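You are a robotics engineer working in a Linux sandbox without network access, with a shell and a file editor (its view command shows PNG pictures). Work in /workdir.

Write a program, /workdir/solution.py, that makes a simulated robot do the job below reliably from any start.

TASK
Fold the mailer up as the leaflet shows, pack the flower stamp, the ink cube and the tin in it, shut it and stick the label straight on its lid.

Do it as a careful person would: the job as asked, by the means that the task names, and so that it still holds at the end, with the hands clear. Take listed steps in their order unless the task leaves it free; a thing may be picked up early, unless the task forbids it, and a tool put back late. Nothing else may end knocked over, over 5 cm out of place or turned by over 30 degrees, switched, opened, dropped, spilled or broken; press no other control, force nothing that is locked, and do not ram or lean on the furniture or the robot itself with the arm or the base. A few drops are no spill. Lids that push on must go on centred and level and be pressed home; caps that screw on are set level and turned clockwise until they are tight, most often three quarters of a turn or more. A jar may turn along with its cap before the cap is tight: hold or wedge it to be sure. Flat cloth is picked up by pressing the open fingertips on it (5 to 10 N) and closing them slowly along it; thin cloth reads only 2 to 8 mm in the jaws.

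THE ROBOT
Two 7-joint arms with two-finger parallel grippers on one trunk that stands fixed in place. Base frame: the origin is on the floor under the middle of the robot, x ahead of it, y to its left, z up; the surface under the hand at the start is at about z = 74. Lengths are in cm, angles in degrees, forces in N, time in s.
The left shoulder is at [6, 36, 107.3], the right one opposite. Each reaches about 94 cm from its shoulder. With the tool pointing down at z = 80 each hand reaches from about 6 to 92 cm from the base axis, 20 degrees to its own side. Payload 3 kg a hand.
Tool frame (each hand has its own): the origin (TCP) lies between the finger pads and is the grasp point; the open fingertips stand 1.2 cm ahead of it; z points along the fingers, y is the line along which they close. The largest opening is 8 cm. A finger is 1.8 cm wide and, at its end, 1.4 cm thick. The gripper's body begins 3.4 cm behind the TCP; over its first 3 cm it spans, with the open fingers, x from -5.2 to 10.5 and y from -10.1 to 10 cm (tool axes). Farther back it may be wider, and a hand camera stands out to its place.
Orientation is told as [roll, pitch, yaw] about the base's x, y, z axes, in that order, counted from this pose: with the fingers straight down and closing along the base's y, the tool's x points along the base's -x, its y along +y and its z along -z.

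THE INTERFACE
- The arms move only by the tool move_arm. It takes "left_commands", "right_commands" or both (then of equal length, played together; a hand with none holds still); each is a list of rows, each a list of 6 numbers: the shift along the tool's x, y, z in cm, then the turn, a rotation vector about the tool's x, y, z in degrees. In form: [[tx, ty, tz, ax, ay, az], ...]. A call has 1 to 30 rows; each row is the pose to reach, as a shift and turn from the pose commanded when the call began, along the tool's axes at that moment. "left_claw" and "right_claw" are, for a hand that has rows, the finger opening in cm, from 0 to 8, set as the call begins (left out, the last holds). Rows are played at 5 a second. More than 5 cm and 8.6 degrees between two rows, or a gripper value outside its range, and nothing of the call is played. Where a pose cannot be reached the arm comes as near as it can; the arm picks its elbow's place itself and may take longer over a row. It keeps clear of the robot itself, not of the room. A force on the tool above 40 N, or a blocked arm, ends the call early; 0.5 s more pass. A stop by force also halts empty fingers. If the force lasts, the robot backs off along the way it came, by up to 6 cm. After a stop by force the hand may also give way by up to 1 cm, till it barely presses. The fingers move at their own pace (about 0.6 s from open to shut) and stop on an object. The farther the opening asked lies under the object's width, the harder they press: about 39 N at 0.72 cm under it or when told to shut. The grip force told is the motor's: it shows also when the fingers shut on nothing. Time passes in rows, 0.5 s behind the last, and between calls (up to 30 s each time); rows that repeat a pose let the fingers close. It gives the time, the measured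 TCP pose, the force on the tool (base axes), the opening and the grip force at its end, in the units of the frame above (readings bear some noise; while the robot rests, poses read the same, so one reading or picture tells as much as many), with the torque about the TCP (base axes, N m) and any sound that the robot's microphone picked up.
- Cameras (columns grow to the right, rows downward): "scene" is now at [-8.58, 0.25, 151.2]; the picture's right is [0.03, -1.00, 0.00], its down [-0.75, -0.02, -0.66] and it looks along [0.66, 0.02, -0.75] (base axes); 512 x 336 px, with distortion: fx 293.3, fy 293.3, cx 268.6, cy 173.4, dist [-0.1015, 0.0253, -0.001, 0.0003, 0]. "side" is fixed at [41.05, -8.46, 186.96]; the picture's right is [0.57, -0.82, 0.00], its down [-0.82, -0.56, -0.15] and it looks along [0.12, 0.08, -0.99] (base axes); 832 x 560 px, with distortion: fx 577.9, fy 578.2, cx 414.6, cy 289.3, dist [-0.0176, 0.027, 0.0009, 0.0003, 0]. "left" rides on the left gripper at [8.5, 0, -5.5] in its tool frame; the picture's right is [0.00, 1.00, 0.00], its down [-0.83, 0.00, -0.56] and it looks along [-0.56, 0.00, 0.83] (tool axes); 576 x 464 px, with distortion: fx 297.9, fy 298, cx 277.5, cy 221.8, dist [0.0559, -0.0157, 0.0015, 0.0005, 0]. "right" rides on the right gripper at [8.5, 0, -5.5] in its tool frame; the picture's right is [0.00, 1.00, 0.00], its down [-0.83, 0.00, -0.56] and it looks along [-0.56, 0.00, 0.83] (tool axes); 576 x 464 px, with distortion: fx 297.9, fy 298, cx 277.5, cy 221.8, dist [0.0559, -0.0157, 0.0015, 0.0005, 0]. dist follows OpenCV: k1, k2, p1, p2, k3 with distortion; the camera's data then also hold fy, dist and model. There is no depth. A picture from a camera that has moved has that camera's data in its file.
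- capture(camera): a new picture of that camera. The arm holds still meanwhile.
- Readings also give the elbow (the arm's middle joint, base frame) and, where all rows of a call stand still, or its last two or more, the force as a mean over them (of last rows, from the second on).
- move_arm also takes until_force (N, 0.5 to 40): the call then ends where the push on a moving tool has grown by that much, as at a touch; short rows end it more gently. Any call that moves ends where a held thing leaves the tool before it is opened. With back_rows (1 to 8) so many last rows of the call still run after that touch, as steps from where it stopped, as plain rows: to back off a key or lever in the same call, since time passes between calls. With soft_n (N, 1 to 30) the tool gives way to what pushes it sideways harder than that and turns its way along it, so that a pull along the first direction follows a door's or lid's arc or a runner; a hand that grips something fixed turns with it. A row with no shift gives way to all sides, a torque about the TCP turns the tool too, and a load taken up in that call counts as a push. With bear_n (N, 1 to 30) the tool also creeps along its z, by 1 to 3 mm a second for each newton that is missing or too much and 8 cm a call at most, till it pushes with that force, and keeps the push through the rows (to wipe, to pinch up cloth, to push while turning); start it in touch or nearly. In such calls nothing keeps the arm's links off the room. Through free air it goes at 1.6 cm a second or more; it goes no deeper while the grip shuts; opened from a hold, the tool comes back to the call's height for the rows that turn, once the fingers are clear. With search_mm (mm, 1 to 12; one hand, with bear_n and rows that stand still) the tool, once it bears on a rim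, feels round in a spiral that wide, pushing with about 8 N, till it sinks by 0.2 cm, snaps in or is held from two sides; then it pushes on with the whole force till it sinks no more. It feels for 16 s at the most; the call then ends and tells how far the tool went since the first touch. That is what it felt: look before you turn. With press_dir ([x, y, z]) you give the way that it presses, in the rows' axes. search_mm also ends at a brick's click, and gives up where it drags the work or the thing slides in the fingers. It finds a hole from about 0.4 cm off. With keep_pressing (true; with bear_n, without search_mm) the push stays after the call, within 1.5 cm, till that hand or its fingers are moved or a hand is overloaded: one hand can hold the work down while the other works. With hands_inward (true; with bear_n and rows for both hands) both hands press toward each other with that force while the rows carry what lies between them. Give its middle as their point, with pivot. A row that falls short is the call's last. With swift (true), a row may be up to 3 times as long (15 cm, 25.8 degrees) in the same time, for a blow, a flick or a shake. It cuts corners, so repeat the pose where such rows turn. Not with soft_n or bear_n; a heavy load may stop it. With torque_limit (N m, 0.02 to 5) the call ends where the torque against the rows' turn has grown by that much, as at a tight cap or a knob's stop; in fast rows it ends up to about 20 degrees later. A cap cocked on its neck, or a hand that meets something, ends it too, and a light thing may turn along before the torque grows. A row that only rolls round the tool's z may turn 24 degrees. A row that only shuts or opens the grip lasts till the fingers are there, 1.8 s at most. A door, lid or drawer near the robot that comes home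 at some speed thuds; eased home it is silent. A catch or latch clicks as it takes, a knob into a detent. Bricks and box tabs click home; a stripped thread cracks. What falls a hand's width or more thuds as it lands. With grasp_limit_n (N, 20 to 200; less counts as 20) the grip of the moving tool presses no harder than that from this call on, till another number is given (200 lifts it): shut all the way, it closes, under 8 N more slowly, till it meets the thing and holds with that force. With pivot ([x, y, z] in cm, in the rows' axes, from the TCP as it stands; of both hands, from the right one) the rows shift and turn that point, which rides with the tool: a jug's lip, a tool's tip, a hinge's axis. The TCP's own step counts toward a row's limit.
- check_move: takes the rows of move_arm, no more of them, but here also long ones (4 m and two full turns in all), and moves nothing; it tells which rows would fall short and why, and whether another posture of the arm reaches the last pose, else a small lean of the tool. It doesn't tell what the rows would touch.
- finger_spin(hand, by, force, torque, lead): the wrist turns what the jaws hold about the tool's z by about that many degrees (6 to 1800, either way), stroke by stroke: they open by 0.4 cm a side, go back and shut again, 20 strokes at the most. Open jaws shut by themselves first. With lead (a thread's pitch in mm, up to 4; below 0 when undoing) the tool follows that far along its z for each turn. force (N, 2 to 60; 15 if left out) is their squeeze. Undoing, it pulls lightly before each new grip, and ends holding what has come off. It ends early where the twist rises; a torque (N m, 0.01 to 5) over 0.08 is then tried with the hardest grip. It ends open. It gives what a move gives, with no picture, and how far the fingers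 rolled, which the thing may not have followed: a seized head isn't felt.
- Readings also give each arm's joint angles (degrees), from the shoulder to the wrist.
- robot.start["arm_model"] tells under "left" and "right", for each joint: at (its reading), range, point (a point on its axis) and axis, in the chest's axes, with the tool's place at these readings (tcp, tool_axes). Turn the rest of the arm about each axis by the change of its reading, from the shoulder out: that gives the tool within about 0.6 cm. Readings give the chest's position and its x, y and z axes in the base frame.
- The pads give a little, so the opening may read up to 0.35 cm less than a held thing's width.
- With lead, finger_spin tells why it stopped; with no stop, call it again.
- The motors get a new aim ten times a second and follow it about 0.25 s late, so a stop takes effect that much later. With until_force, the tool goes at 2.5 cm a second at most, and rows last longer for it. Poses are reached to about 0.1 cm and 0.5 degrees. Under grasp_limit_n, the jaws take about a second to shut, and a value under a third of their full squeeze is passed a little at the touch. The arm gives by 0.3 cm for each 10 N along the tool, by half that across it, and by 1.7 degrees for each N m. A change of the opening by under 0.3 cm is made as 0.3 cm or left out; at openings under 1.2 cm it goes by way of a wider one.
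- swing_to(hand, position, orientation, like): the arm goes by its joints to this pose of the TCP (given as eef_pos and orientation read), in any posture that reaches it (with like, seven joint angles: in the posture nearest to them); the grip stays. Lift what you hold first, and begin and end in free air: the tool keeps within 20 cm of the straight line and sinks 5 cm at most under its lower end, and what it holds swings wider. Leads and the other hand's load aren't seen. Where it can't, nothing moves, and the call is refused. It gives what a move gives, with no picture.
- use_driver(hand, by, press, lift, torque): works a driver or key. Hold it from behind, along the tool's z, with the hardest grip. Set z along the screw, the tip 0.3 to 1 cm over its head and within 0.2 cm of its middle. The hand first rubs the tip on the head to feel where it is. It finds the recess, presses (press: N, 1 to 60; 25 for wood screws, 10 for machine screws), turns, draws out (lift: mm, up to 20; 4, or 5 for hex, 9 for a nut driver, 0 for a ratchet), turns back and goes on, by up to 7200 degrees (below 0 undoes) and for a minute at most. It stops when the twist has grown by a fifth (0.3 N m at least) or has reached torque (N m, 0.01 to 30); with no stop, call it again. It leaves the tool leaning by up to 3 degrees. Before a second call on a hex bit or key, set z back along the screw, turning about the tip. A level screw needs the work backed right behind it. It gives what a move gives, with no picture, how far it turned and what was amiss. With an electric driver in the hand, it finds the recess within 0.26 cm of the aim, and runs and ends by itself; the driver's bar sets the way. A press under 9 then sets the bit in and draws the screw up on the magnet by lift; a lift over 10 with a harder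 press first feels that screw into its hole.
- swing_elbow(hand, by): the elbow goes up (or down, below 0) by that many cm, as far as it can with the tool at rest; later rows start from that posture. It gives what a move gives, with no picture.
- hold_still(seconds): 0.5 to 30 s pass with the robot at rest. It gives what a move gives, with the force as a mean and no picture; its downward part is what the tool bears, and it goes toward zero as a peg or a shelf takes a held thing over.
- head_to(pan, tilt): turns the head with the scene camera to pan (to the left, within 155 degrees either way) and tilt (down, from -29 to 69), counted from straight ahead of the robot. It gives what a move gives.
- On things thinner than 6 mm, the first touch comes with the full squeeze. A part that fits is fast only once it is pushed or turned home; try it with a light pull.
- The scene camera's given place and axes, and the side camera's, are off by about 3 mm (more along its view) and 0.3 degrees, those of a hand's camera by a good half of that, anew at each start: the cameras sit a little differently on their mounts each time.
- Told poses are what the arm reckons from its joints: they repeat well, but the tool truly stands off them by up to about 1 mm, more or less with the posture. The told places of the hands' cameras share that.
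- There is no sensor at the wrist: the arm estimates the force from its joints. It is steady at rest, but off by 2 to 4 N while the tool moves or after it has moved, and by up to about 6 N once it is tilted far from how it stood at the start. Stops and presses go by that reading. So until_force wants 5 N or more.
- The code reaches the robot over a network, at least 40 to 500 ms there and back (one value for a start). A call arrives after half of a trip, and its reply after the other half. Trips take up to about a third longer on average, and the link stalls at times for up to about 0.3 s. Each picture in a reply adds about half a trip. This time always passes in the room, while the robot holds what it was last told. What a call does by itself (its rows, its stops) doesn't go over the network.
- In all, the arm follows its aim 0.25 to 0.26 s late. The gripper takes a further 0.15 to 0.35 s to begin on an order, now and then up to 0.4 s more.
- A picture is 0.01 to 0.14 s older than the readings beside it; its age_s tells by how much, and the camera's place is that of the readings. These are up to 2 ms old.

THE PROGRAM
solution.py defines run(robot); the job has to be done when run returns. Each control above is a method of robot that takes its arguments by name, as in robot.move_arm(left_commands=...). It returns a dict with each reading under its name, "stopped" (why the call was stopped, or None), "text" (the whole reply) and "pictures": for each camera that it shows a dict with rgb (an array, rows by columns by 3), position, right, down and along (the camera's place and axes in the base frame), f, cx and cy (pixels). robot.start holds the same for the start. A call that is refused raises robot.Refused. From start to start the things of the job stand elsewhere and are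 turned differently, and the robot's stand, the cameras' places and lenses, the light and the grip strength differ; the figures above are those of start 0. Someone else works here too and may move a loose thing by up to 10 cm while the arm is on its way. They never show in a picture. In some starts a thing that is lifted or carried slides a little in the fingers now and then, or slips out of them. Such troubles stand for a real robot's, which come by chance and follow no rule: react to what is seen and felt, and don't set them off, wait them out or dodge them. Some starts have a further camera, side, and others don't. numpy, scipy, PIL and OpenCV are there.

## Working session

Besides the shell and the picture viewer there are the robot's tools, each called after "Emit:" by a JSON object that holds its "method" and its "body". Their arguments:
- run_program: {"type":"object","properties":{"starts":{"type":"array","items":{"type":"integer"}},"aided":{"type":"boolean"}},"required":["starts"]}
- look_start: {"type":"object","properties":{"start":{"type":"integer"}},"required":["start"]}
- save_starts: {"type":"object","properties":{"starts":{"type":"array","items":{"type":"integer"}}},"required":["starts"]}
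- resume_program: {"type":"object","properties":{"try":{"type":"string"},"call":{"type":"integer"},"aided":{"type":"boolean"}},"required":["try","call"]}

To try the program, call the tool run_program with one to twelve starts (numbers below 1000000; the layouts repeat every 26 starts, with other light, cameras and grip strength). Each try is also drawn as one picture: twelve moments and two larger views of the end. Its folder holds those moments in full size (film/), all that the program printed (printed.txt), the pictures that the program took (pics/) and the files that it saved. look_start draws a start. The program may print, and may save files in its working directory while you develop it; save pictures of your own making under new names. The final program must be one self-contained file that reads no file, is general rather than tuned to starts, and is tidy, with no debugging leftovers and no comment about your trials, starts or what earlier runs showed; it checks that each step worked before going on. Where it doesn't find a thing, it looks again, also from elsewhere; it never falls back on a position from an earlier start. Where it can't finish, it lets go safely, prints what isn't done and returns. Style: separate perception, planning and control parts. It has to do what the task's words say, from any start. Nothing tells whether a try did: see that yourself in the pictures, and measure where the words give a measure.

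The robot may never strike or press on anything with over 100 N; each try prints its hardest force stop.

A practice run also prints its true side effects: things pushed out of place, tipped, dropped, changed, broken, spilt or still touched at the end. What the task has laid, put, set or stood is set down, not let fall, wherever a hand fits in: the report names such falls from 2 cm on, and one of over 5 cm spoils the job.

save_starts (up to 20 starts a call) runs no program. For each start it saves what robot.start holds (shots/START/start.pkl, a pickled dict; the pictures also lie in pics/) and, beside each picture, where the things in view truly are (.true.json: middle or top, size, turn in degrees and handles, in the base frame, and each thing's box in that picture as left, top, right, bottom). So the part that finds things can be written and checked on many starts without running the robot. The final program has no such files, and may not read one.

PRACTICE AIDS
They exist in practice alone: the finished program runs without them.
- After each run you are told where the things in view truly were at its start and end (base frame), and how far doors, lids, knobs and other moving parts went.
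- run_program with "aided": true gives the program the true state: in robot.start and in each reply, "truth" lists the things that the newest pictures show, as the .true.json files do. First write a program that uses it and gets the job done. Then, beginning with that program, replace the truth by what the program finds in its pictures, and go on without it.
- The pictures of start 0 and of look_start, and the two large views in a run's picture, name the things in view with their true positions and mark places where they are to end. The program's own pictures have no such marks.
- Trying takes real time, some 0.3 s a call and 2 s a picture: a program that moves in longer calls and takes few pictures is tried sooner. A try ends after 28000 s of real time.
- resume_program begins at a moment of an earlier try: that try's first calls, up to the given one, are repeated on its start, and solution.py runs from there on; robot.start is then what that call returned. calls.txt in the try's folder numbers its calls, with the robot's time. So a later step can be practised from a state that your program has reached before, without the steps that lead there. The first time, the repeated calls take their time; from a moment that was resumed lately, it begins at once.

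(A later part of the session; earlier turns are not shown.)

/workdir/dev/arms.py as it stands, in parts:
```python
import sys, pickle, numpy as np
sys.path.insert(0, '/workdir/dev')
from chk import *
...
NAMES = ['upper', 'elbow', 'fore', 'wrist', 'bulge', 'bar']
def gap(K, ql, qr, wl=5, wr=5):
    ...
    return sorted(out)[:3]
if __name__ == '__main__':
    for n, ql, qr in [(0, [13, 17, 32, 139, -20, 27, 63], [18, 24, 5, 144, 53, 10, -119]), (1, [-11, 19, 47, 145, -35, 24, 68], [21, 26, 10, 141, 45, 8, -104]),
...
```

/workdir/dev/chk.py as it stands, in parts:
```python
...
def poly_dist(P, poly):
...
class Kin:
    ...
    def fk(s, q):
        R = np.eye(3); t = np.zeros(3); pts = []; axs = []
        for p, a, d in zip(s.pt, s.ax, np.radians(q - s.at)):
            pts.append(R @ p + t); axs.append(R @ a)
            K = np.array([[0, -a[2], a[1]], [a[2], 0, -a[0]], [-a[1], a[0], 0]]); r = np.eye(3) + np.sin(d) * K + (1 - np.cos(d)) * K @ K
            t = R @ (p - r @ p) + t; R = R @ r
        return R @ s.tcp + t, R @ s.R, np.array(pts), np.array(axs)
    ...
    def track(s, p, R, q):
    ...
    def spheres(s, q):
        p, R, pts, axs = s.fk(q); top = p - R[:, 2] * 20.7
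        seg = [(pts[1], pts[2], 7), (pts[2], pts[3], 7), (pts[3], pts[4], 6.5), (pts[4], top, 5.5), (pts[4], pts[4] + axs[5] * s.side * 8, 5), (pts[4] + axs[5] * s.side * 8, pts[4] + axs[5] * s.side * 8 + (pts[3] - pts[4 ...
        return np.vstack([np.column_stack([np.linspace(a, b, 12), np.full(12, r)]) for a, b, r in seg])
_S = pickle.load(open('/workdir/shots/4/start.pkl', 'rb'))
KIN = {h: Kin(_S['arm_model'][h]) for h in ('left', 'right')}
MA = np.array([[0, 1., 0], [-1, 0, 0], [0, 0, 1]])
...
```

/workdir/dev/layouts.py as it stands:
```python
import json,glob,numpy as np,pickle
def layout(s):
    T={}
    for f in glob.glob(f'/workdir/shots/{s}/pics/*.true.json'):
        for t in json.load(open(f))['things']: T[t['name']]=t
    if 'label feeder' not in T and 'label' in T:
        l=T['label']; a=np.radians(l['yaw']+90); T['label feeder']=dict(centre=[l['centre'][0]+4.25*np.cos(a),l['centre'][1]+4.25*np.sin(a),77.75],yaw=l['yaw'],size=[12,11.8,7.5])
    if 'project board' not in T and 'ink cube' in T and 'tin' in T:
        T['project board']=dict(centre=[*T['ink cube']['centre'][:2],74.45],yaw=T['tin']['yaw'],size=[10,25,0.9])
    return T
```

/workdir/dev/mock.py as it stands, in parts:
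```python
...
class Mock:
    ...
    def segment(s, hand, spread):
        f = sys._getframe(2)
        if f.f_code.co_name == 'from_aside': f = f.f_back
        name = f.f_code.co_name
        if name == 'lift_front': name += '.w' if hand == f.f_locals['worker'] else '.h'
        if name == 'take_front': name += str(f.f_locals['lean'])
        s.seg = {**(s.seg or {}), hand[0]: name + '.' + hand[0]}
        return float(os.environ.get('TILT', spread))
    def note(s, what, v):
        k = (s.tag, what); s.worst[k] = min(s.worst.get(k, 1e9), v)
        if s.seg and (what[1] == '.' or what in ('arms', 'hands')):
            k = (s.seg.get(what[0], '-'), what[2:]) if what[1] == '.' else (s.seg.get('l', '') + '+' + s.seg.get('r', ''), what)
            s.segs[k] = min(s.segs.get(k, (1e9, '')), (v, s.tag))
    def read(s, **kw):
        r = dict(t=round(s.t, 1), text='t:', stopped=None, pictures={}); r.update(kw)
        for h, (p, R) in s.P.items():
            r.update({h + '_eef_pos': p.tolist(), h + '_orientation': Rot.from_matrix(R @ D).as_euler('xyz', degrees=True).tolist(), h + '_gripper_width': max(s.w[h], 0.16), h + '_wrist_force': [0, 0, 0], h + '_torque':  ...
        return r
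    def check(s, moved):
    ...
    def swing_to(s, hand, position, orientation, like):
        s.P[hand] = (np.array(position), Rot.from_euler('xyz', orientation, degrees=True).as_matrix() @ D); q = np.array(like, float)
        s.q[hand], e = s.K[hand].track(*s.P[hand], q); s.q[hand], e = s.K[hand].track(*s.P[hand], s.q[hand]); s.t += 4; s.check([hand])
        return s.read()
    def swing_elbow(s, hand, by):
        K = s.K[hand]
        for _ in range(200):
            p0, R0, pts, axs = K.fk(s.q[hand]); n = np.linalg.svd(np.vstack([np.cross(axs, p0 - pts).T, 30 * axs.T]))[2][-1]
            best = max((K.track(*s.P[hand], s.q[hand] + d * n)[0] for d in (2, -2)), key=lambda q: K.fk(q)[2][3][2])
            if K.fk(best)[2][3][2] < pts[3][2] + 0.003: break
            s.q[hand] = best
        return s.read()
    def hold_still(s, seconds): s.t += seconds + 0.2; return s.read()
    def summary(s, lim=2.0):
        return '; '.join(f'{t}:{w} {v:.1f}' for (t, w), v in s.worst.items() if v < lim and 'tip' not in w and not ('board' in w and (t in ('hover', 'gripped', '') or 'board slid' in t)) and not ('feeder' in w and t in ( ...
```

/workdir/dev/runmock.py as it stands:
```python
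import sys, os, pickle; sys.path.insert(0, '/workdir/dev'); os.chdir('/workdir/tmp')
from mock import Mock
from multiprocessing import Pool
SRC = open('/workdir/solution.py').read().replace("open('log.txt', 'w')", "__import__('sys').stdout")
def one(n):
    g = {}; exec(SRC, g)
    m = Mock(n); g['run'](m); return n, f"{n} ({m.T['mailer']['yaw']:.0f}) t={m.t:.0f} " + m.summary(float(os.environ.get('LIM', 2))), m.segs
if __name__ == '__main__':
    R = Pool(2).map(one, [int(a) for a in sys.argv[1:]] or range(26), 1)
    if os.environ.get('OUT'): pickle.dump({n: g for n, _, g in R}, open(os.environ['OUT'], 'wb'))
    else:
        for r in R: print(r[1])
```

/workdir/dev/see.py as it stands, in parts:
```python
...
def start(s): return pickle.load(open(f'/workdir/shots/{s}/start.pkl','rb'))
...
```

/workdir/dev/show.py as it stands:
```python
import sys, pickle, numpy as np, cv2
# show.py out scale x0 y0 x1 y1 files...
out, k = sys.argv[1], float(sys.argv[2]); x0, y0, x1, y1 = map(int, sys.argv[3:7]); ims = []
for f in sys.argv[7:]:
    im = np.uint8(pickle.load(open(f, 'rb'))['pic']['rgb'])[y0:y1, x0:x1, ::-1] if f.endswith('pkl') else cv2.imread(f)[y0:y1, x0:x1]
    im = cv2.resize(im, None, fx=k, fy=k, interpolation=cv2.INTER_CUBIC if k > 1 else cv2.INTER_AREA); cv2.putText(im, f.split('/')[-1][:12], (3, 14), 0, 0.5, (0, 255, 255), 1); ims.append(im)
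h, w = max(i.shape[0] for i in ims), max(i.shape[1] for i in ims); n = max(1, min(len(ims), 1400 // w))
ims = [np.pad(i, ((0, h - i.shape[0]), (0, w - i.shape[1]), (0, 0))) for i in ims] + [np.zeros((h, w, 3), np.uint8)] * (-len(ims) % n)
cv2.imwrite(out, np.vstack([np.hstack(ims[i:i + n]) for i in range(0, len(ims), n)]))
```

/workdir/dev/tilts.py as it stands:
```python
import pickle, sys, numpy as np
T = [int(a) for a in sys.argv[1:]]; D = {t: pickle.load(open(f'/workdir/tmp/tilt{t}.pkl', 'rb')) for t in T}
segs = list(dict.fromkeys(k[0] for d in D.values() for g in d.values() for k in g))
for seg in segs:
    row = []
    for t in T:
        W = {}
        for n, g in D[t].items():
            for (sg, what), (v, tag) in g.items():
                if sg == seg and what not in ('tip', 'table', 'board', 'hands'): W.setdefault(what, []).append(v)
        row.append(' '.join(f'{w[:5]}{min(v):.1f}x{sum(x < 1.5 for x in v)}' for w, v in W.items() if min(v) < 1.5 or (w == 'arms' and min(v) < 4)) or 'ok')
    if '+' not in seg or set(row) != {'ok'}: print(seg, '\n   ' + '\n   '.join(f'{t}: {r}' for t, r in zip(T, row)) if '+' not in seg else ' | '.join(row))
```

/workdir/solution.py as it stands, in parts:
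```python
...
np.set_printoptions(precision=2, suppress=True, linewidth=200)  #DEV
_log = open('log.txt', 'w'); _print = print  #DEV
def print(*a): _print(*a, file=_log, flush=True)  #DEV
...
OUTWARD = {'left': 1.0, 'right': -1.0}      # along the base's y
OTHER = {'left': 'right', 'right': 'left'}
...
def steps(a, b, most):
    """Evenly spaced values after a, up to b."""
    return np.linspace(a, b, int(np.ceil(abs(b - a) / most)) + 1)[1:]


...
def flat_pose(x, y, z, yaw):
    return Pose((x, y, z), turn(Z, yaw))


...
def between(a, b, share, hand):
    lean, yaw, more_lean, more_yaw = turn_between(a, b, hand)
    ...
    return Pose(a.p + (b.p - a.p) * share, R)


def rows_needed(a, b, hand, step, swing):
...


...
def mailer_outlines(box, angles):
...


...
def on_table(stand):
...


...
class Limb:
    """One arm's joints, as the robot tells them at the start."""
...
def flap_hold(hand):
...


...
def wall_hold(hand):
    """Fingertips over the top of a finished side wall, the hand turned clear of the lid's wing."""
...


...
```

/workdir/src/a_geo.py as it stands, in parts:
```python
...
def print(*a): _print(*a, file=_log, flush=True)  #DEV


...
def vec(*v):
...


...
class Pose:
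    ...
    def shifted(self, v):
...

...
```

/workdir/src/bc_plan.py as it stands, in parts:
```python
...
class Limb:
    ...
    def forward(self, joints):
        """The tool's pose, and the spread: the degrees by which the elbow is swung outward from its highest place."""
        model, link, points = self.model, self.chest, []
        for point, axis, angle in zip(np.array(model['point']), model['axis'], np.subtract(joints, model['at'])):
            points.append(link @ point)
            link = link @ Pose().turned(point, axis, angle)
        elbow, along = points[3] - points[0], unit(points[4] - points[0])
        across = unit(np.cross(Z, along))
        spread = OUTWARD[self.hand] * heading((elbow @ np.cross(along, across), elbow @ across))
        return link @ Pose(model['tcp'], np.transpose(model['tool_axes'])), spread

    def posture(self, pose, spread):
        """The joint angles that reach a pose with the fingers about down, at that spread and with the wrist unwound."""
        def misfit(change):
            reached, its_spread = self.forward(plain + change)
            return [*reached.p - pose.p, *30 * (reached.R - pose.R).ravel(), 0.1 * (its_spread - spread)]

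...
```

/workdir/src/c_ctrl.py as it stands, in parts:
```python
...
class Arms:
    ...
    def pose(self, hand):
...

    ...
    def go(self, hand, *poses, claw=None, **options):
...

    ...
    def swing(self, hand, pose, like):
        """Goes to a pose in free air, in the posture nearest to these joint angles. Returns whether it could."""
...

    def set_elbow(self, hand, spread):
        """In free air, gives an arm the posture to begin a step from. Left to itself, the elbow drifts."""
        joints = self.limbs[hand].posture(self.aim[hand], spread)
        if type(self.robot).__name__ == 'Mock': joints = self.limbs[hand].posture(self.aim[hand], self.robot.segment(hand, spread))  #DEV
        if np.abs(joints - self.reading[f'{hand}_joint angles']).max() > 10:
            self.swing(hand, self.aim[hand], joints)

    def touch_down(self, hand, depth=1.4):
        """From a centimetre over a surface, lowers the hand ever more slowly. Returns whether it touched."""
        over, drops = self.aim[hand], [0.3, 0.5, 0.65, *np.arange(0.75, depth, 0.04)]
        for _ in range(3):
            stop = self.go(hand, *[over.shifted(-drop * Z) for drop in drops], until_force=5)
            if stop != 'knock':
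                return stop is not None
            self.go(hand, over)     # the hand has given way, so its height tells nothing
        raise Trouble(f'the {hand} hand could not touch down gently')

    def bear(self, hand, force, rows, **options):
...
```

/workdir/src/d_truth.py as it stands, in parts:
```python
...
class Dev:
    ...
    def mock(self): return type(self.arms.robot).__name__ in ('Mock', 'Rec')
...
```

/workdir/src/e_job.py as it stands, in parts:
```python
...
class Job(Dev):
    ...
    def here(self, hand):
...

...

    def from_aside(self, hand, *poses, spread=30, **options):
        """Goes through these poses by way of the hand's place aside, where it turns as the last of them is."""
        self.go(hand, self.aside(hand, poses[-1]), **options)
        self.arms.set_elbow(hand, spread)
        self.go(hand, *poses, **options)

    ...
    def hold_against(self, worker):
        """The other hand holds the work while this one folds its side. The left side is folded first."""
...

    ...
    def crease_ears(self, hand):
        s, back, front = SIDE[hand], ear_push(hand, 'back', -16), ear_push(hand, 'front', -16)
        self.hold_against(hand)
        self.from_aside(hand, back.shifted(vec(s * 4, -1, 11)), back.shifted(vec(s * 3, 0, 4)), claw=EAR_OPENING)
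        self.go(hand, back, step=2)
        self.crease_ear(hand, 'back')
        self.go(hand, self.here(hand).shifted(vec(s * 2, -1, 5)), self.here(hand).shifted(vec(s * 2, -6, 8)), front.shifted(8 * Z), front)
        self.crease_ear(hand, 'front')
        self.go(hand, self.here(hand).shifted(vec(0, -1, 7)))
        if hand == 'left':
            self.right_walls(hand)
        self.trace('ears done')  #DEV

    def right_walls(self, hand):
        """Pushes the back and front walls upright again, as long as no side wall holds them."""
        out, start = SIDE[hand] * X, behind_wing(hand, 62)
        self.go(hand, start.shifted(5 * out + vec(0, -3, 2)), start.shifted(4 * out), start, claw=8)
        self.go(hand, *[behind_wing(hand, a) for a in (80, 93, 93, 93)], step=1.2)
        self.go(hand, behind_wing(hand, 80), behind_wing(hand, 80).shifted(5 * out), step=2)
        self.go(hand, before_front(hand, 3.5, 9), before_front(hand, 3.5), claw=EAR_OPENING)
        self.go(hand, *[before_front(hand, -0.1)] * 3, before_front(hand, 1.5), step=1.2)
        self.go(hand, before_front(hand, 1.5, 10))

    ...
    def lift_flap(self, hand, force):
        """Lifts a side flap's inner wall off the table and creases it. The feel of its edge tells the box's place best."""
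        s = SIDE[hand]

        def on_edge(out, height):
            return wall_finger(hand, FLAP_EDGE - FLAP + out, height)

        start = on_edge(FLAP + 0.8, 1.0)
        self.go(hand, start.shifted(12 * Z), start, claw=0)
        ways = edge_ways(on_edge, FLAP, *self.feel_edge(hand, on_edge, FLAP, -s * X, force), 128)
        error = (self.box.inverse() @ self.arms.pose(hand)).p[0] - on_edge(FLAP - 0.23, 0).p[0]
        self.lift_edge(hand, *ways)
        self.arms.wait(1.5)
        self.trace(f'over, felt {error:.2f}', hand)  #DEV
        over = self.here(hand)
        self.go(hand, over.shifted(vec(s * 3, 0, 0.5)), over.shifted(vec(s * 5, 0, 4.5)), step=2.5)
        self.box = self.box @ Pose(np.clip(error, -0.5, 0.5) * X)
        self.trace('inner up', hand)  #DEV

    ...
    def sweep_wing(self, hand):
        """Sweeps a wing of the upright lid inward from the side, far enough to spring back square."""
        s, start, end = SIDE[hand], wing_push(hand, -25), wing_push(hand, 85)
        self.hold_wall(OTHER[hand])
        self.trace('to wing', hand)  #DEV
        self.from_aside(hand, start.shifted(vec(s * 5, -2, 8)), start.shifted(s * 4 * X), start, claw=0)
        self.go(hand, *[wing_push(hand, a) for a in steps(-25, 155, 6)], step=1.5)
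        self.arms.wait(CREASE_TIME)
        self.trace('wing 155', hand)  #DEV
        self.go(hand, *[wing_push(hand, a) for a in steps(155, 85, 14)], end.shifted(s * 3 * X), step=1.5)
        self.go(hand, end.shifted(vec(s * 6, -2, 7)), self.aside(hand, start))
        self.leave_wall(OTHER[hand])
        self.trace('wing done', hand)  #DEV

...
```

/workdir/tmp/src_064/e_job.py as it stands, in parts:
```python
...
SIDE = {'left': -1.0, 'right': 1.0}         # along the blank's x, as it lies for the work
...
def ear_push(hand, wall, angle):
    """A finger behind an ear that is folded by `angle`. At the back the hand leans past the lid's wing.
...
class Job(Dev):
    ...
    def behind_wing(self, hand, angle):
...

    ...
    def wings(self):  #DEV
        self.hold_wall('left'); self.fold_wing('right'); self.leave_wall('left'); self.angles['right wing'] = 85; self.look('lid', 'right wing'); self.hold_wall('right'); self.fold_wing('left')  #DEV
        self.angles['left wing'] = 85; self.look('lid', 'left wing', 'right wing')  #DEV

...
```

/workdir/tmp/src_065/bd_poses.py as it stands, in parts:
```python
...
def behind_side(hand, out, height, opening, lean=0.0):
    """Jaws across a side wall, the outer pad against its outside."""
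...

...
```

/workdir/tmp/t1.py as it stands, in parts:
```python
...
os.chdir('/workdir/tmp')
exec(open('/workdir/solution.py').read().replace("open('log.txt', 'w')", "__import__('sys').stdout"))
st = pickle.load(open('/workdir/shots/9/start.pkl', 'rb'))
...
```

```bash
cd /workdir && cat tmp/o.txt
```

```text
lift_front.w.l 
   -20: speed-7.8x4 j40.1x1 j10.0x2 j71.0x1
   0: flip-3.0x9 speed-7.7x4 j40.1x2
   20: flip1.0x2 speed-13.4x6 j40.1x2 j30.0x5
   35: flip-0.7x4 speed-13.4x6 j40.7x2 j30.0x4
   50: flip-3.7x4 speed-9.5x4 j41.5x1
lift_front.h.r 
   -20: speed-1.7x5 j10.0x1
   0: flip-1.4x1 speed0.7x1
   20: flip-4.4x1 speed-2.1x3
   35: flip-5.6x1 speed0.3x1
   50: ok
lift_front.w.l+lift_front.h.r arms-5.3x10 | arms-0.0x1 | arms2.8x0 | ok | ok
take_front0.r 
   -20: speed-0.9x5 feede-0.3x1
   0: flip1.2x3 feede-0.3x1
   20: speed-7.4x14 feede-0.3x1 j30.0x1
   35: speed-6.0x10 feede-0.3x1 j70.4x1
   50: feede-0.3x1 j70.0x1
lift_front.w.l+take_front0.r arms0.7x1 | ok | ok | ok | ok
take_front18.r 
   -20: flip-1.8x21 speed-15.3x24 j10.0x21
   0: flip-1.9x18
   20: flip-2.1x26 speed-1.9x24
   35: flip-2.1x24 speed0.9x4
   50: flip-0.3x5
crease_back.l 
   -20: speed-5.4x24 j70.4x1 j10.0x9
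   0: ok
   20: speed-4.0x26 j70.9x1
   35: speed-0.0x3
   50: ok
crease_back.l+take_front18.r arms-1.9x16 | arms1.1x2 | arms-2.0x10 | ok | ok
hold_flap.l 
   -20: flip-0.2x12 speed-5.8x24 j10.0x17
   0: flip0.2x22
   20: flip-0.5x22 speed-3.5x19
   35: flip0.8x2
   50: ok
overfold_front.r 
   -20: speed-8.1x22 j40.7x2 j10.0x2
   0: flip-1.5x26 speed-1.4x5 j41.0x2
   20: flip-2.2x8 speed-12.4x25 j40.1x3
   35: flip-2.2x22 speed-8.8x23 j41.1x1
   50: flip-1.3x9 speed-5.1x13
hold_flap.l+overfold_front.r arms-2.3x6 | arms0.5x2 | ok | ok | ok
overfold_back.r 
   -20: speed-4.8x18 j70.3x1 j10.1x1
   0: ok
   20: speed-3.9x10
   35: ok
   50: ok
hold_flap.l+overfold_back.r arms-5.8x7 | arms1.2x1 | ok | ok | ok
hold_flap.r 
   -20: flip-0.1x23 speed-10.0x26 feede0.3x1 j10.0x16
   0: flip-1.5x25 feede0.3x1
   20: flip-1.7x25 speed-4.3x24 feede0.3x1
   35: flip0.1x7 speed0.9x2 feede0.3x1
   50: feede0.3x1
crease_ears.l 
   -20: flip-6.6x26 speed-13.8x26 reach-15.9x23 j10.0x26 j60.0x14 j50.0x7 j70.1x6 j20.0x1
   0: flip-1.7x26 speed-3.4x10
   20: flip-3.7x26 speed-6.4x14 j70.1x2 j30.1x5
   35: flip-3.3x26 speed-10.0x22 j70.3x3 j30.5x2
   50: flip-2.1x26 speed-13.5x22 j70.0x22
crease_ears.l+hold_flap.r arms-3.8x3 | arms-2.0x24 | arms3.7x0 | ok | ok
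slide_box.l 
   -20: speed-4.4x4
   0: ok
   20: speed-4.9x25
   35: speed-1.0x6
   50: ok
hold_wall.l 
   -20: flip-6.6x5 speed-3.7x7 reach-15.1x1 j40.9x1 j10.0x10 j60.1x1 j70.3x1
   0: speed-0.4x19 j40.3x1
   20: flip-4.4x25 speed-0.1x5 j40.0x12
   35: flip-6.6x25 speed-4.1x5 reach-8.7x2 j40.1x6 j60.0x2
   50: speed0.5x4 j40.1x1
crease_ears.r 
   -20: flip-6.6x20 speed-15.5x24 reach-16.0x20 feede0.8x1 j10.0x20 j60.0x15 j50.0x9 j20.0x1 j70.0x5
   0: flip-5.1x26 speed-0.7x1 feede0.8x1
   20: flip-5.0x26 speed-7.5x11 feede0.8x1
   35: flip-6.6x26 speed-6.8x12 reach-5.4x1 feede0.8x1 j60.1x1 j70.7x1
   50: flip-2.1x25 speed-1.5x15 reach-10.3x1 feede0.8x1 j20.0x1 j70.0x21
hold_wall.l+crease_ears.r arms-0.6x4 | arms0.1x14 | ok | ok | ok
locate.l 
   -20: flip1.0x3 speed-6.2x18 j41.3x2 j30.0x1 j10.0x16
   0: flip-0.1x15 speed0.3x1 j41.3x2
   20: flip0.7x4 speed-5.1x22 j10.9x1 j30.0x7
   35: flip1.4x2 speed-4.3x17
   50: speed-3.4x4
sweep_wing.r 
   -20: flip-1.3x2 feede1.3x1 j10.1x5
   0: feede1.3x1
   20: flip-4.9x23 feede1.3x1
   35: flip-5.2x18 feede1.3x1 j20.1x11
   50: flip-6.6x15 feede1.3x1 j20.0x26 j60.1x1
hold_wall.r 
   -20: flip-6.6x24 speed-9.8x24 reach-12.4x20 j10.0x25 j70.0x9 j60.0x18 j50.1x1
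   0: flip1.3x2 speed-2.9x26
   20: flip-6.6x26 speed-1.2x8 reach0.4x1 j60.0x1
   35: flip-6.6x26 speed-8.3x25 reach-10.4x6 j60.1x6
   50: flip-6.6x14 speed-6.6x14 reach-9.8x3 j60.0x2 j50.0x1
sweep_wing.l 
   -20: ok
   0: ok
   20: flip0.9x2
   35: flip1.4x1 j21.1x2
   50: j20.0x23
tuck_in.l 
   -20: speed-5.8x20 j40.2x2 feede1.1x14 j10.3x2
   0: speed-0.6x1 j40.2x2 feede1.1x14
   20: speed-8.1x10 j40.2x2 feede1.1x14
   35: speed-6.6x14 j40.2x2 feede1.1x14
   50: speed-0.6x1 j40.2x2 feede1.1x14
tuck_in.l+hold_wall.r arms-2.2x9 | arms0.3x24 | arms3.2x0 | ok | ok
see_label.r 
   -20: j40.8x1 feede1.1x12 j50.0x1
   0: j40.8x1 feede1.1x12 j50.0x1
   20: j40.8x1 feede1.1x12 j50.0x1
   35: j40.8x1 feede1.1x12 j50.0x1
   50: feede1.1x12 j40.8x1 j50.0x1
lay_label.l 
   -20: speed-1.1x6 j10.0x11
   0: ok
   20: speed-0.7x10
   35: ok
   50: ok
lay_label.l+see_label.r arms-1.9x1 | arms1.0x7 | arms-3.3x10 | arms3.0x0 | arms3.6x0
lift_front.w.r 
   -20: speed-8.4x7 feede0.2x2 j10.2x3
   0: flip-2.8x11 speed-3.4x6 feede0.2x2
   20: flip1.3x2 speed-6.6x11 feede0.2x2 j30.0x9
   35: flip-2.4x8 speed-7.6x9 feede0.2x2 j30.0x1
   50: flip-2.8x2 speed-5.4x2 feede0.2x2
lift_front.h.l 
   -20: flip-0.0x1 speed-1.4x7 j10.0x4
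   0: ok
   20: flip-0.1x1 speed-0.8x7
   35: flip0.5x1
   50: ok
lift_front.h.l+lift_front.w.r arms-5.3x10 | arms3.6x0 | arms-0.9x2 | ok | ok
lay_label.r 
   -20: speed-3.4x4 j10.0x7
   0: ok
   20: speed-3.8x9
   35: ok
   50: ok
tuck_in.l+lay_label.r arms-0.2x7 | arms1.2x5 | arms1.0x1 | arms3.6x0 | ok
slide_box.r 
   -20: speed-1.5x13
   0: ok
   20: speed-6.8x17
   35: speed0.0x5
   50: ok
```

```bash
cd /workdir && python3 - <<'EOF'
import sys; sys.path.insert(0, 'dev')
from layouts import layout
tall = {}
for n in range(26):
    for k, t in layout(n).items():
        if 'size' in t and not k.startswith('mailer'): tall.setdefault(k, []).append(round(t['centre'][2] + t['size'][2] / 2, 1))
print({k: max(v) for k, v in tall.items()})
EOF
python3 dev/show.py tmp/a.png 0.6 0 0 512 336 $(for s in 1 4 7 9 12 16 19 23; do echo shots/$s/pics/000_scene.png; done) 2>&1 | tail -2
```

```text
{'flower stamp': 76.9, 'ink cube': 76.8, 'tin': 76.8, 'label': 81.5, 'project board': 75.0, 'label feeder': 81.5, 'leaflet': 100.5}
```

View /workdir/tmp/a.png

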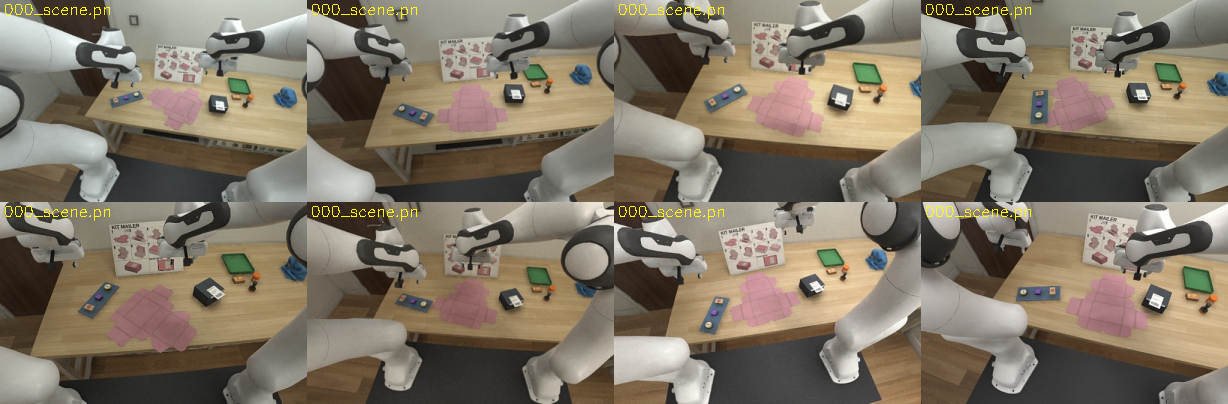

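```bash
cd /workdir && python3 - <<'EOF'
s = open('src/bc_plan.py').read()
s = s.replace('''        """The tool's pose, and the spread: the degrees by which the elbow is swung outward from its highest place."""
''', '''        """The tool's pose, the elbow's height, and its spread: the degrees by which it is swung outward from its highest place."""
''').replace("np.transpose(model['tool_axes'])), spread\n", "np.transpose(model['tool_axes'])), points[3][2], spread\n").replace("reached, its_spread = self.forward", "reached, _, its_spread = self.forward")
open('src/bc_plan.py', 'w').write(s)
s = open('src/c_ctrl.py').read()
a = s.index("    def set_elbow(self, hand, spread):"); b = s.index("    def touch_down")
s = s[:a] + '''    def set_elbow(self, hand, spread):
        """In free air, gives an arm the posture to begin a step from. Left to itself, the elbow drifts. Spread far out,
        it keeps the wrist bent and away from the other arm."""
        if type(self.robot).__name__ == 'Mock': spread = self.robot.segment(hand, spread)  #DEV
        limb, now = self.limbs[hand], self.reading[f'{hand}_joint angles']
        joints = limb.posture(self.aim[hand], spread)
        (_, height, _), (_, height_now, spread_now) = limb.forward(joints), limb.forward(now)
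        change = abs(joints - now)
        if change.max() < 10:
            return
        if min(spread, spread_now) > 12 and change[[2, 4]].max() < 90:
            self.reading = self.robot.swing_elbow(hand=hand, by=float(height - height_now))
            self.calls += 1; type(self.robot).__name__ == 'Mock' or print('   elbow', hand[0], f"{spread_now:.0f} {spread} {limb.forward(self.reading[hand + '_joint angles'])[2]:.0f}", self.pose(hand).p - self.aim[hand].p)  #DEV
        else:
            self.swing(hand, self.aim[hand], joints)

''' + s[b:]
open('src/c_ctrl.py', 'w').write(s)
s = open('src/e_job.py').read()
s = s.replace('''        self.go(hand, self.here(hand).shifted(vec(s * 2, -1, 5)), self.here(hand).shifted(vec(s * 2, -6, 8)), front.shifted(8 * Z), front)
''', '''        self.go(hand, self.here(hand).shifted(vec(s * 2, -1, 5)), self.here(hand).shifted(vec(s * 2, -6, 8)))
        self.arms.set_elbow(hand, 40)  # FE
        self.go(hand, front.shifted(8 * Z), front)
''')
s = s.replace('''        out, start = SIDE[hand] * X, behind_wing(hand, 62)
''', '''        out, start = SIDE[hand] * X, behind_wing(hand, 62)
        self.arms.set_elbow(hand, 70)
''')
s = s.replace('''        self.go(hand, start.shifted(12 * Z), start, claw=0)
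        ways''', '''        self.go(hand, start.shifted(12 * Z), claw=0)
        self.arms.set_elbow(hand, 50)
        self.go(hand, start)
        ways''')
s = s.replace('''        self.hold_against(hand)
        self.go(hand, behind_side(hand, 20, 9''', '''        self.hold_against(hand)
        self.arms.set_elbow(hand, 70)
        self.go(hand, behind_side(hand, 20, 9''')
s = s.replace("start.shifted(s * 4 * X), start, claw=0)", "start.shifted(s * 4 * X), start, spread=0, claw=0)")
open('src/e_job.py', 'w').write(s)
s = open('dev/mock.py').read()
a = s.index("    def swing_elbow"); b = s.index("    def hold_still")
s = s[:a] + '''    def swing_elbow(s, hand, by):
        K = s.K[hand]; goal = K.fk(s.q[hand])[2][3][2] + by
        for _ in range(200):
            p0, R0, pts, axs = K.fk(s.q[hand]); n = np.linalg.svd(np.vstack([np.cross(axs, p0 - pts).T, 30 * axs.T]))[2][-1]
            best = min((K.track(*s.P[hand], s.q[hand] + d * n)[0] for d in (3, -3)), key=lambda q: abs(K.fk(q)[2][3][2] - goal))
            if abs(K.fk(best)[2][3][2] - goal) > abs(pts[3][2] - goal) - 0.003: break
            s.q[hand] = best
        s.t += 3; s.check([hand])
        return s.read()
''' + s[b:]
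s = s.replace("        if name == 'take_front'", "        if name == 'crease_ears' and sys._getframe(2).f_code.co_name != 'from_aside': name += '.front'\n        if name == 'take_front'")
s = s.replace("return float(os.environ.get('TILT', spread))", "return float(os.environ.get('TILT', spread)) if spread else 0")
s = s.replace("s.q[hand], e = s.K[hand].track(*s.P[hand], q); s.q", "s.note(hand[0] + '.SWING', 0 if s.P[hand][0][2] < 94 and 'label' not in s.seg.get('r') else 9); s.q[hand], e = s.K[hand].track(*s.P[hand], q); s.q")
open('dev/mock.py', 'w').write(s)
EOF
./build all; (for t in 40 55 65 80; do OUT=/workdir/tmp/tilt$t.pkl TILT=$t OMP_NUM_THREADS=1 python3 dev/runmock.py > /dev/null; done; python3 dev/tilts.py 40 55 65 80 | sed 's/ feede[^ ]*//' > tmp/o.txt) ; cat tmp/o.txt | tr '\n' '~' | sed 's/~   / /g; s/~/\n/g'
```

```text
lift_front.w.l  40: flip-3.1x5 speed-13.4x4 j41.0x2 j30.0x1 55: flip0.5x1 speed-2.2x2 j41.5x1 65: ok 80: ok
lift_front.h.r  40: flip-0.5x1 55: ok 65: ok 80: j20.0x11
take_front0.r  40: speed-2.5x5 j70.1x1 55: j70.0x1 65: j70.0x1 80: j70.0x1
take_front18.r  40: flip-2.1x23 speed1.0x2 55: ok 65: ok 80: j20.0x10
crease_back.l  40: ok 55: ok 65: ok 80: j20.5x2
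hold_flap.l  40: ok 55: ok 65: ok 80: ok
overfold_front.r  40: flip-2.2x21 speed-8.2x22 j41.5x1 55: speed-0.1x5 65: ok 80: ok
overfold_back.r  40: ok 55: ok 65: ok 80: j20.1x4
hold_flap.r  40: 55: 65: 80:
crease_ears.l  40: flip-3.5x26 55: ok 65: ok 80: j20.0x26
crease_ears.front.l  40: flip-0.6x24 speed-11.5x16 j70.2x16 j31.1x1 55: flip-1.6x22 speed-9.9x22 j70.0x23 65: flip-1.3x21 speed-12.5x22 j70.0x25 80: reach-6.0x23 j20.0x22 j70.0x23
right_walls.l  40: SWING0.0x4 55: ok 65: ok 80: j20.0x24
lift_flap.l  40: ok 55: ok 65: ok 80: ok
roll_side.l  40: flip-1.8x24 speed-2.9x8 55: ok 65: ok 80: j20.0x25
slide_box.l  40: speed-2.9x13 55: ok 65: ok 80: ok
hold_wall.l  40: flip-6.6x26 speed-3.2x16 reach-9.7x1 j40.0x3 j60.1x1 55: j40.5x1 65: j21.5x1 j41.0x1 80: j20.0x26 j41.1x1
crease_ears.r  40: flip-5.6x26 speed-2.4x1 55: flip0.2x3 65: j20.0x1 80: j20.0x24
crease_ears.front.r  40: flip0.3x26 speed-1.3x12 j70.0x20 SWING0.0x1 55: flip0.5x13 speed-1.6x19 reach-10.2x1 j70.0x24 65: flip0.5x14 speed-2.3x23 reach-10.4x3 j70.0x26 j20.0x3 80: flip1.0x1 speed-7.9x2 reach-10.1x25 j20.0x22 j70.0x24
lift_flap.r  40: SWING0.0x20 55: SWING0.0x15 65: SWING0.0x12 80: j20.0x21 SWING0.0x1
roll_side.r  40: flip-0.9x23 speed0.5x7 j70.8x1 55: ok 65: j21.2x1 80: j20.0x26
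locate.l  40: speed-5.9x8 55: speed-1.5x1 65: j20.0x2 80: j20.0x5
sweep_wing.r  40: 55: 65: 80:
hold_wall.r  40: flip-6.6x26 speed-11.8x25 reach-12.0x6 j60.1x6 j50.0x1 55: speed1.4x2 65: ok 80: j20.0x26
sweep_wing.l  40: ok 55: ok 65: ok 80: ok
tuck_in.l  40: speed-6.0x13 j40.2x2 55: speed-0.6x1 j40.2x2 65: speed-0.6x1 j40.2x2 80: speed-0.6x1 j40.2x2
see_label.r  40: j40.8x1 j50.0x1 55: j40.8x1 j50.0x1 65: j40.8x1 j50.0x1 80: j40.8x1 j50.0x1
lay_label.l  40: ok 55: ok 65: ok 80: ok
lay_label.l+see_label.r arms3.3x0 | arms3.8x0 | ok | ok
lift_front.w.r  40: flip-2.6x8 speed-11.8x8 j30.0x1 55: flip1.2x1 speed-0.6x1 j70.6x1 65: 80:
lift_front.h.l  40: flip1.0x1 55: ok 65: ok 80: j20.0x11
lay_label.r  40: ok 55: ok 65: ok 80: ok
tuck_in.l+lay_label.r arms3.8x0 | ok | ok | ok
slide_box.r  40: speed-1.4x1 55: ok 65: ok 80: ok
```

```bash
cd /workdir && sed -i 's/spread=30, \*\*options/spread=60, **options/; s/set_elbow(\(worker\|holder\), 30)/set_elbow(\1, 62)/; s/set_elbow(.left., 30)/set_elbow("left", 55)/' src/e_job.py && ./build all && cat > dev/fe.py <<'EOF'
import sys, os, pickle; sys.path.insert(0, '/workdir/dev'); os.chdir('/workdir/tmp')
from chk import Kin
from arms import gap
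exec(open('/workdir/solution.py').read().replace("open('log.txt', 'w')", "__import__('sys').stdout"))
st = pickle.load(open('/workdir/shots/4/start.pkl', 'rb')); K = {h: Kin(st['arm_model'][h]) for h in OUTWARD}; L = {h: Limb(st, h) for h in OUTWARD}
def path(hand, box, poses, spread, q=None):
    if q is None: q = L[hand].posture(box @ poses[0], spread)
    Q = []; now = box @ poses[0]
    for P in poses:
        P = box @ P; n = rows_needed(now, P, hand, 1.5, 8)
        for i in range(n):
            r = between(now, P, (i + 1) / n, hand); q, e = K[hand].track(r.p, r.R, q); Q.append(q)
        now = P
    return np.array(Q)
if __name__ == '__main__':
  for hand, stands in (('left', [(41.5, 8, -90), (42, -7, -102), (47, 0, -90), (44, -11, -90)]), ('right', [(41, 12, -90), (45, 16, -90), (47, 0, -90), (44, -8, -90)])):
    for spread in (-15, 0, 15, 30, 40):
        out = []
        for s in stands:
            box = on_table(s); front = ear_push(hand, 'front', -16); o = OTHER[hand]
            Q = path(hand, box, [front.shifted(8 * Z), front] + [ear_push(hand, 'front', a) for a in (*steps(-16, 153, 11), *steps(153, 66, 14))], spread)
            qo = L[o].posture(box @ (flap_hold(o) if hand == 'left' else wall_hold(o)), 60)
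            g = min(gap(K, *((q, qo) if hand == 'left' else (qo, q)))[0][0] for q in Q[::3])
            out.append(f"j5 {Q[:, 4].min():.0f}..{Q[:, 4].max():.0f} j6 {Q[:, 5].min():.0f} j7 {Q[:, 6].max():.0f} v{abs(np.diff(Q, axis=0)).max():.0f} g{g:.1f}")
        print(hand, spread, ' | '.join(out))
EOF
python3 dev/fe.py
```

```text
left -15 j5 -74..58 j6 -4 j7 108 v66 g11.5 | j5 48..75 j6 18 j7 36 v6 g9.7 | j5 49..78 j6 17 j7 39 v8 g9.8 | j5 40..62 j6 15 j7 59 v4 g11.5
left 0 j5 12..96 j6 -7 j7 60 v22 g9.8 | j5 5..11 j6 1 j7 65 v3 g11.5 | j5 2..9 j6 -1 j7 70 v4 g11.5 | j5 -7..-2 j6 4 j7 91 v4 g11.5
left 15 j5 -50..-16 j6 -10 j7 103 v54 g11.5 | j5 -63..-40 j6 10 j7 117 v9 g11.5 | j5 -58..-44 j6 4 j7 118 v11 g11.5 | j5 -42..-33 j6 8 j7 118 v8 g11.5
left 30 j5 -73..-49 j6 -11 j7 119 v35 g11.5 | j5 -68..-51 j6 11 j7 119 v9 g11.5 | j5 -63..-45 j6 5 j7 119 v11 g11.5 | j5 -42..-33 j6 8 j7 118 v8 g11.5
left 40 j5 -74..-49 j6 -11 j7 119 v35 g11.5 | j5 -71..-51 j6 11 j7 119 v9 g11.5 | j5 -62..-45 j6 5 j7 119 v11 g11.5 | j5 -42..-34 j6 8 j7 118 v8 g11.5
right -15 j5 39..64 j6 14 j7 63 v5 g8.2 | j5 34..50 j6 16 j7 66 v4 g9.5 | j5 49..78 j6 17 j7 39 v8 g6.2 | j5 51..90 j6 8 j7 29 v28 g5.7
right 0 j5 -11..-4 j6 3 j7 97 v4 g11.8 | j5 -6..-3 j6 9 j7 94 v4 g11.8 | j5 1..9 j6 -1 j7 70 v4 g11.8 | j5 12..51 j6 -7 j7 57 v10 g7.3
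right 15 j5 -37..-30 j6 5 j7 118 v10 g11.8 | j5 -38..-31 j6 12 j7 118 v6 g11.8 | j5 -58..-44 j6 4 j7 118 v11 g11.8 | j5 -67..-38 j6 -6 j7 118 v24 g11.8
right 30 j5 -37..-30 j6 5 j7 118 v10 g11.8 | j5 -38..-32 j6 12 j7 118 v6 g11.8 | j5 -63..-45 j6 5 j7 119 v11 g11.8 | j5 -75..-46 j6 -6 j7 119 v26 g11.8
right 40 j5 -37..-30 j6 5 j7 118 v10 g11.8 | j5 -39..-32 j6 12 j7 118 v6 g11.8 | j5 -62..-45 j6 5 j7 119 v11 g11.8 | j5 -76..-46 j6 -6 j7 119 v26 g11.8
```

```bash
cd /workdir && W=200 ./L2 065 65 "== shut_lid" | sed -E 's/ q=.*//' | head -30; W=170 ./L2 065 65 "== clear_board" | sed -E 's/ q=.*//' | grep -v "off " | head -24
```

```text
== shut_lid call 338
749 wall held: (39.4,8.9,0.1 -97 0) Lt=95 Rt=87 Ri=94 Rw=93 | r p=[ 8.27 -3.83  7.85] F=[ 2.5 -0.  20.4] w=0.0
749 to lid: (39.4,8.9,0.1 -97 0) Lt=95 Rt=87 Ri=94 Rw=93 | l p=[-17.65   1.93  28.06] F=[0.2 0.5 1.2] w=7.96 H=20
756 lid 27: (39.4,8.9,0.1 -97 0) lid=28 tuck=-7 Lw=96 Rt=87 Ri=94 Rw=93 | l p=[-3.22 -0.36 21.73] F=[-0.1  2.3  0.8] w=0.0 H=20
758 on edge: (39.4,8.9,0.1 -97 0) lid=26 tuck=-7 Rt=87 Ri=93 Rw=93 | l p=[-3.22 -1.22 23.12] F=[0.3 1.3 1.1] w=0.0 H=20
762 creased: (39.4,8.9,0.1 -97 0) lid=63 tuck=-98 Lw=96 Rt=88 Ri=92 Rw=111 | l p=[-3.24 -1.46 17.39] F=[1.5 1.1 1.8] w=0.0 H=22
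   >> 765.6 c348 ['stopped in row 16 (left hand):  40 N ; ']
   >> 768.6 c350 ['stopped in row 5 (left hand):  49 N ; ']
   >> 771.5 c352 ['stopped in row 5 (left hand):  48 N ; ']
   TROUBLE ['persist', 'attempt', 'tuck_in', 'go', 'go', 'move', '<run_path>.Trouble: a move was cut short'] [[14, -4, 22, 154, 10, 37, -68], [94, 20, -37, 142, 141, 24, -144]]
   mismatch [0.681, 0.388, 0.407, 0.452, 0.356, 0.338]
   look 40 err [-0.25 -1.8 ] -17.0 B=106/89 lid=-14/9 tuck=68/-34
   BAD LOOK
   RETRY the lid does not stay shut
   TROUBLE ['run', '<module>', 'shut_lid', 'persist', '<run_path>.Trouble: the lid does not stay shut'] [[4, -24, 10, 151, 5, 52, -79], [48, -11, -13, 139, -3, 51, -51]]
== end call 360
== clear_board call 10
== raise_front call 10
10 to front: f~0 b~0 (44.7,11.9,0.1 -105 0) 
   >> 27.9 c15 ['stopped in row 14 (left hand):  40 N ; ']
   squeeze -0.25 h0.08 z0.00 P0 Z-1
   squeeze 0.00 h0.11 z0.11 P1 Z-1
   squeeze 0.25 h0.07 z0.01 P3 Z-1
   squeeze 0.50 h0.09 z0.02 P2 Z-2
   squeeze 0.75 h0.10 z0.07 P3 Z-2
   squeeze 1.00 h0.06 z0.05 P3 Z-2
   squeeze 1.25 h0.04 z0.04 P1 Z-2
   squeeze 1.50 h0.03 z0.01 P2 Z-2
   TROUBLE ['persist', '<lambda>', 'lift_front', 'feel_edge', "<run_path>.Trouble: a panel's edge was not felt"] [[5, 20, 9, 157, -63, 3, 62], [30, 47, 13, 99, 31, 46, -1
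   mismatch [0.021, 0.021]
   look 8 err [-0.01 -0.08] 0.5 F=1/-99
   RETRY the front wall did not rise
53 to front: f~2 b~0 (46.1,11.4,0.1 -107 0) 
   squeeze -0.25 h0.08 z0.07 P1 Z0
   squeeze 0.00 h0.04 z-0.03 P3 Z-2
   squeeze 0.25 h0.08 z-0.03 P8 Z-0
73 edge beyond -0.10 floor 0.12: (46.1,11.4,0.1 -107 0)  | l p=[ -5.06 -12.89   1.21] F=[ 0.2 -7.4  1.3] w=0.0 H=22
78 64: (46.2,11.4,0.1 -107 0) F=64 | l p=[-5.16 -9.39  6.24] F=[ 1.5 -2.   0.4] w=0.04 H=21
80 behind: (46.2,11.4,0.1 -107 0) F=30 | l p=[ -4.99 -13.45   2.21] F=[ 0.2 -0.7  1.8] w=0.0 H=22
87 front over: (46.2,11.4,0.1 -107 0) F=103 | l p=[-5.35 -5.77  5.54] F=[ 1.9 -1.5 -0.1] w=0.0 H=21
```

View /workdir/runs/065_start65/film.png

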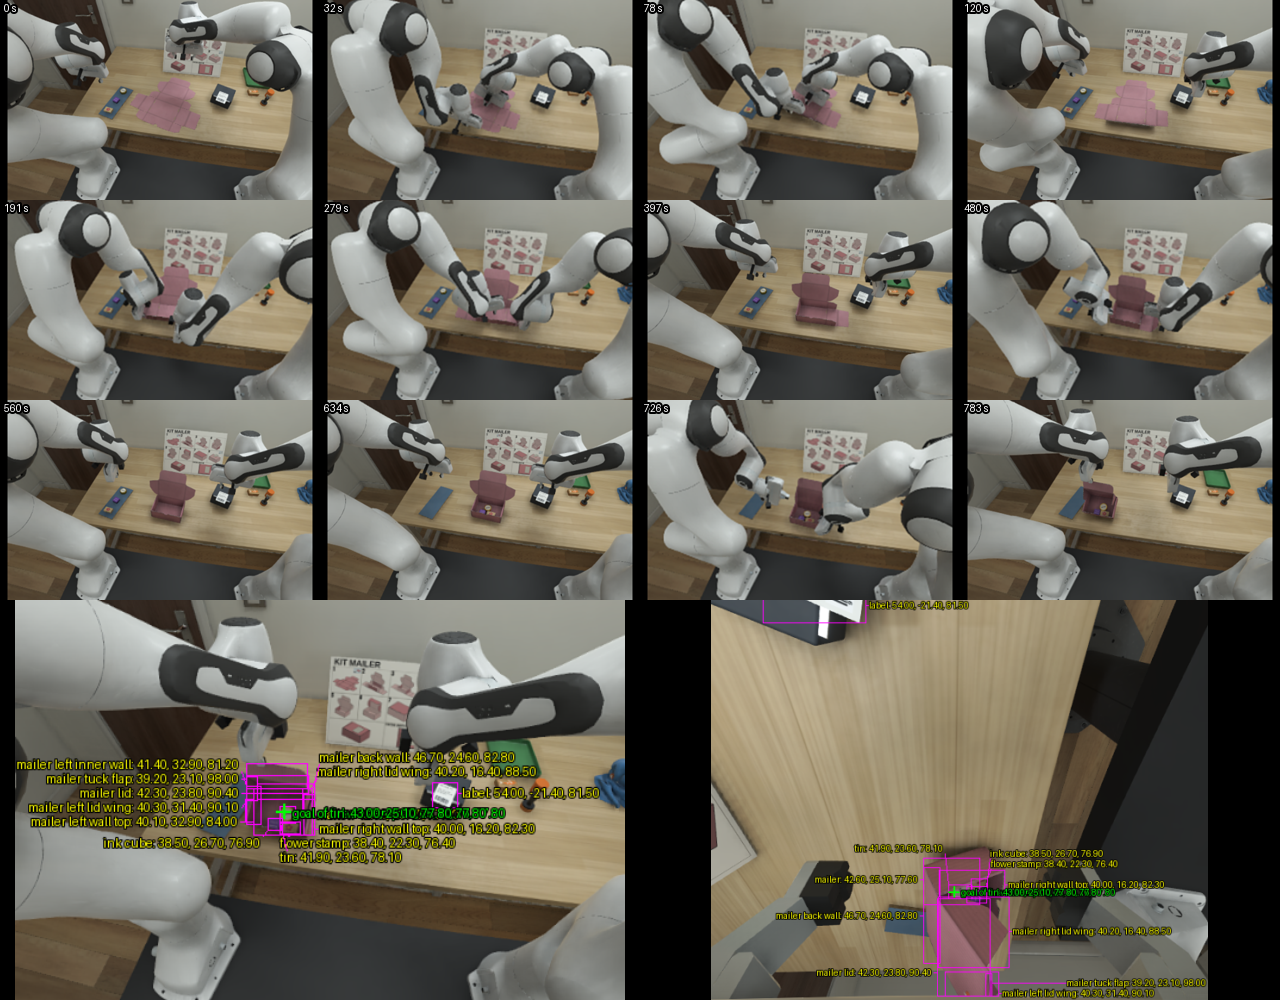

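```bash
cd /workdir && for s in 64 68; do W=200 ./L2 065 $s "== shut_lid" | sed -E 's/ \| (l|r) p=/ /; s/ F=\[.*q=/ /; s/ (Lt|Rt|Ri|Li)=[0-9]+//g' | sed -n 2,8p; done;  W=260 ./L2 065 65 "== shut_lid" | sed -n 2,5p | sed -E 's/:.*q=/ /'; cat > tmp/t2.py <<'EOF'
import sys, os, pickle; sys.path.insert(0, '/workdir/dev'); os.chdir('/workdir/tmp')
from chk import Kin, poly_dist
from arms import NAMES as NM
exec(open('/workdir/solution.py').read().replace("open('log.txt', 'w')", "__import__('sys').stdout"))
st = pickle.load(open('/workdir/shots/13/start.pkl', 'rb')); K = {h: Kin(st['arm_model'][h]) for h in OUTWARD}
box = flat_pose(39.4, 8.9, 74, -97)
O = mailer_outlines(box, {'back': 90, 'lid': 28, 'tuck': -7, 'front': 90, 'left wing': 93, 'right wing': 93})
S = K['right'].spheres(np.array([94, 20, -37, 142, 141, 24, -144.]))
for o in O:
    d = [poly_dist(x[None, :3], o) - x[3] for x in S]
    if min(d) < 4: print(o.mean(0), min(d), NM[np.argmin(d) // 12])
EOF
python3 tmp/t2.py
```

```text
709 wall held: (44.7,8.4,0.1 -90 0) lid=2 Rw=95 [ 8.42 -3.85  7.95] [  76   21  -29  138  120   29 -138]
709 to lid: (44.7,8.4,0.1 -90 0) lid=2 Rw=95 [-17.66   3.97  28.04] [ 25 -15 -12 143  -4  52 -73]
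717 lid 27: (44.7,8.4,0.1 -90 0) lid=25 tuck=4 Lw=98 Rw=95 [-3.28 -0.35 21.76] [ 33  -5  -1 144   0  41 -56]
719 on edge: (44.7,8.4,0.1 -90 0) lid=23 tuck=3 Lw=98 Rw=95 [-3.21 -1.22 23.09] [ 33 -10   0 149  -7  35 -49]
723 creased: tk[ 1.1 16.8] tip[ 0.18 16.61] (44.8,8.4,0.1 -90 0) lid=12 tuck=95 Lw=98 Rw=95 [-3.23 -1.5  17.38] [ 26  -4   5 154 -27  18 -32]
727 lid 46: tk[-3.  12.3] tip[-3.61 11.13] (44.8,8.4,0.1 -90 0) lid=41 tuck=114 Lw=98 Rw=96 [-3.3  -4.85 12.5 ] [ 30   3   4 149   7  33 -61]
728 lower: tk[-3.2 11.9] tip[-4.03  9.95] (44.8,8.4,0.1 -90 0) lid=45 tuck=114 Lw=98 Rw=97 [-3.23 -5.38 11.2 ] [ 31   4   4 152   2  24 -56]
845 wall held: (45.6,16.5,0.1 -90 0) lid=3 Rw=95 [ 8.29 -3.76  7.84] [  69   27  -17  126  117   21 -131]
845 to lid: (45.6,16.5,0.1 -90 0) lid=3 Rw=95 [-17.74   3.96  28.  ] [ 22 -16 -19 143  -6  52 -81]
851 lid 27: (45.6,16.5,0.1 -90 0) lid=25 tuck=4 Lw=98 Rw=95 [-3.34 -0.38 21.68] [ 30 -10  -7 149  -2  41 -65]
853 on edge: (45.6,16.5,0.1 -90 0) lid=24 tuck=4 Lw=98 Rw=95 [-3.29 -1.26 23.06] [ 31 -16  -7 154  -9  35 -58]
857 creased: tk[ 1.  16.7] tip[ 0.33 16.58] (45.6,16.5,0.1 -90 0) lid=13 tuck=96 Lw=98 Rw=95 [-3.32 -1.48 17.35] [ 23  -8  -2 160 -25  14 -44]
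861 lid 46: tk[-3.2 11.8] tip[-3.56 11.11] (45.6,16.5,0.1 -90 0) lid=47 tuck=110 Lw=98 Rw=96 [-3.32 -4.94 12.48] [ 31   0  -6 154   5  32 -68]
862 lower: tk[-3.7 10.6] tip[-4.04  9.92] (45.6,16.5,0.1 -90 0) lid=56 tuck=108 Lw=98 Rw=99 [-3.3  -5.53 11.17] [ 31   0  -5 158   1  23 -64]
749 wall held [  93   20  -36  142  138   24 -140]
749 to lid [  4 -24  10 151   5  52 -79]
756 lid 27 [ 16 -13  19 151   6  41 -65]
758 on edge [ 17 -19  21 157   5  34 -62]
```

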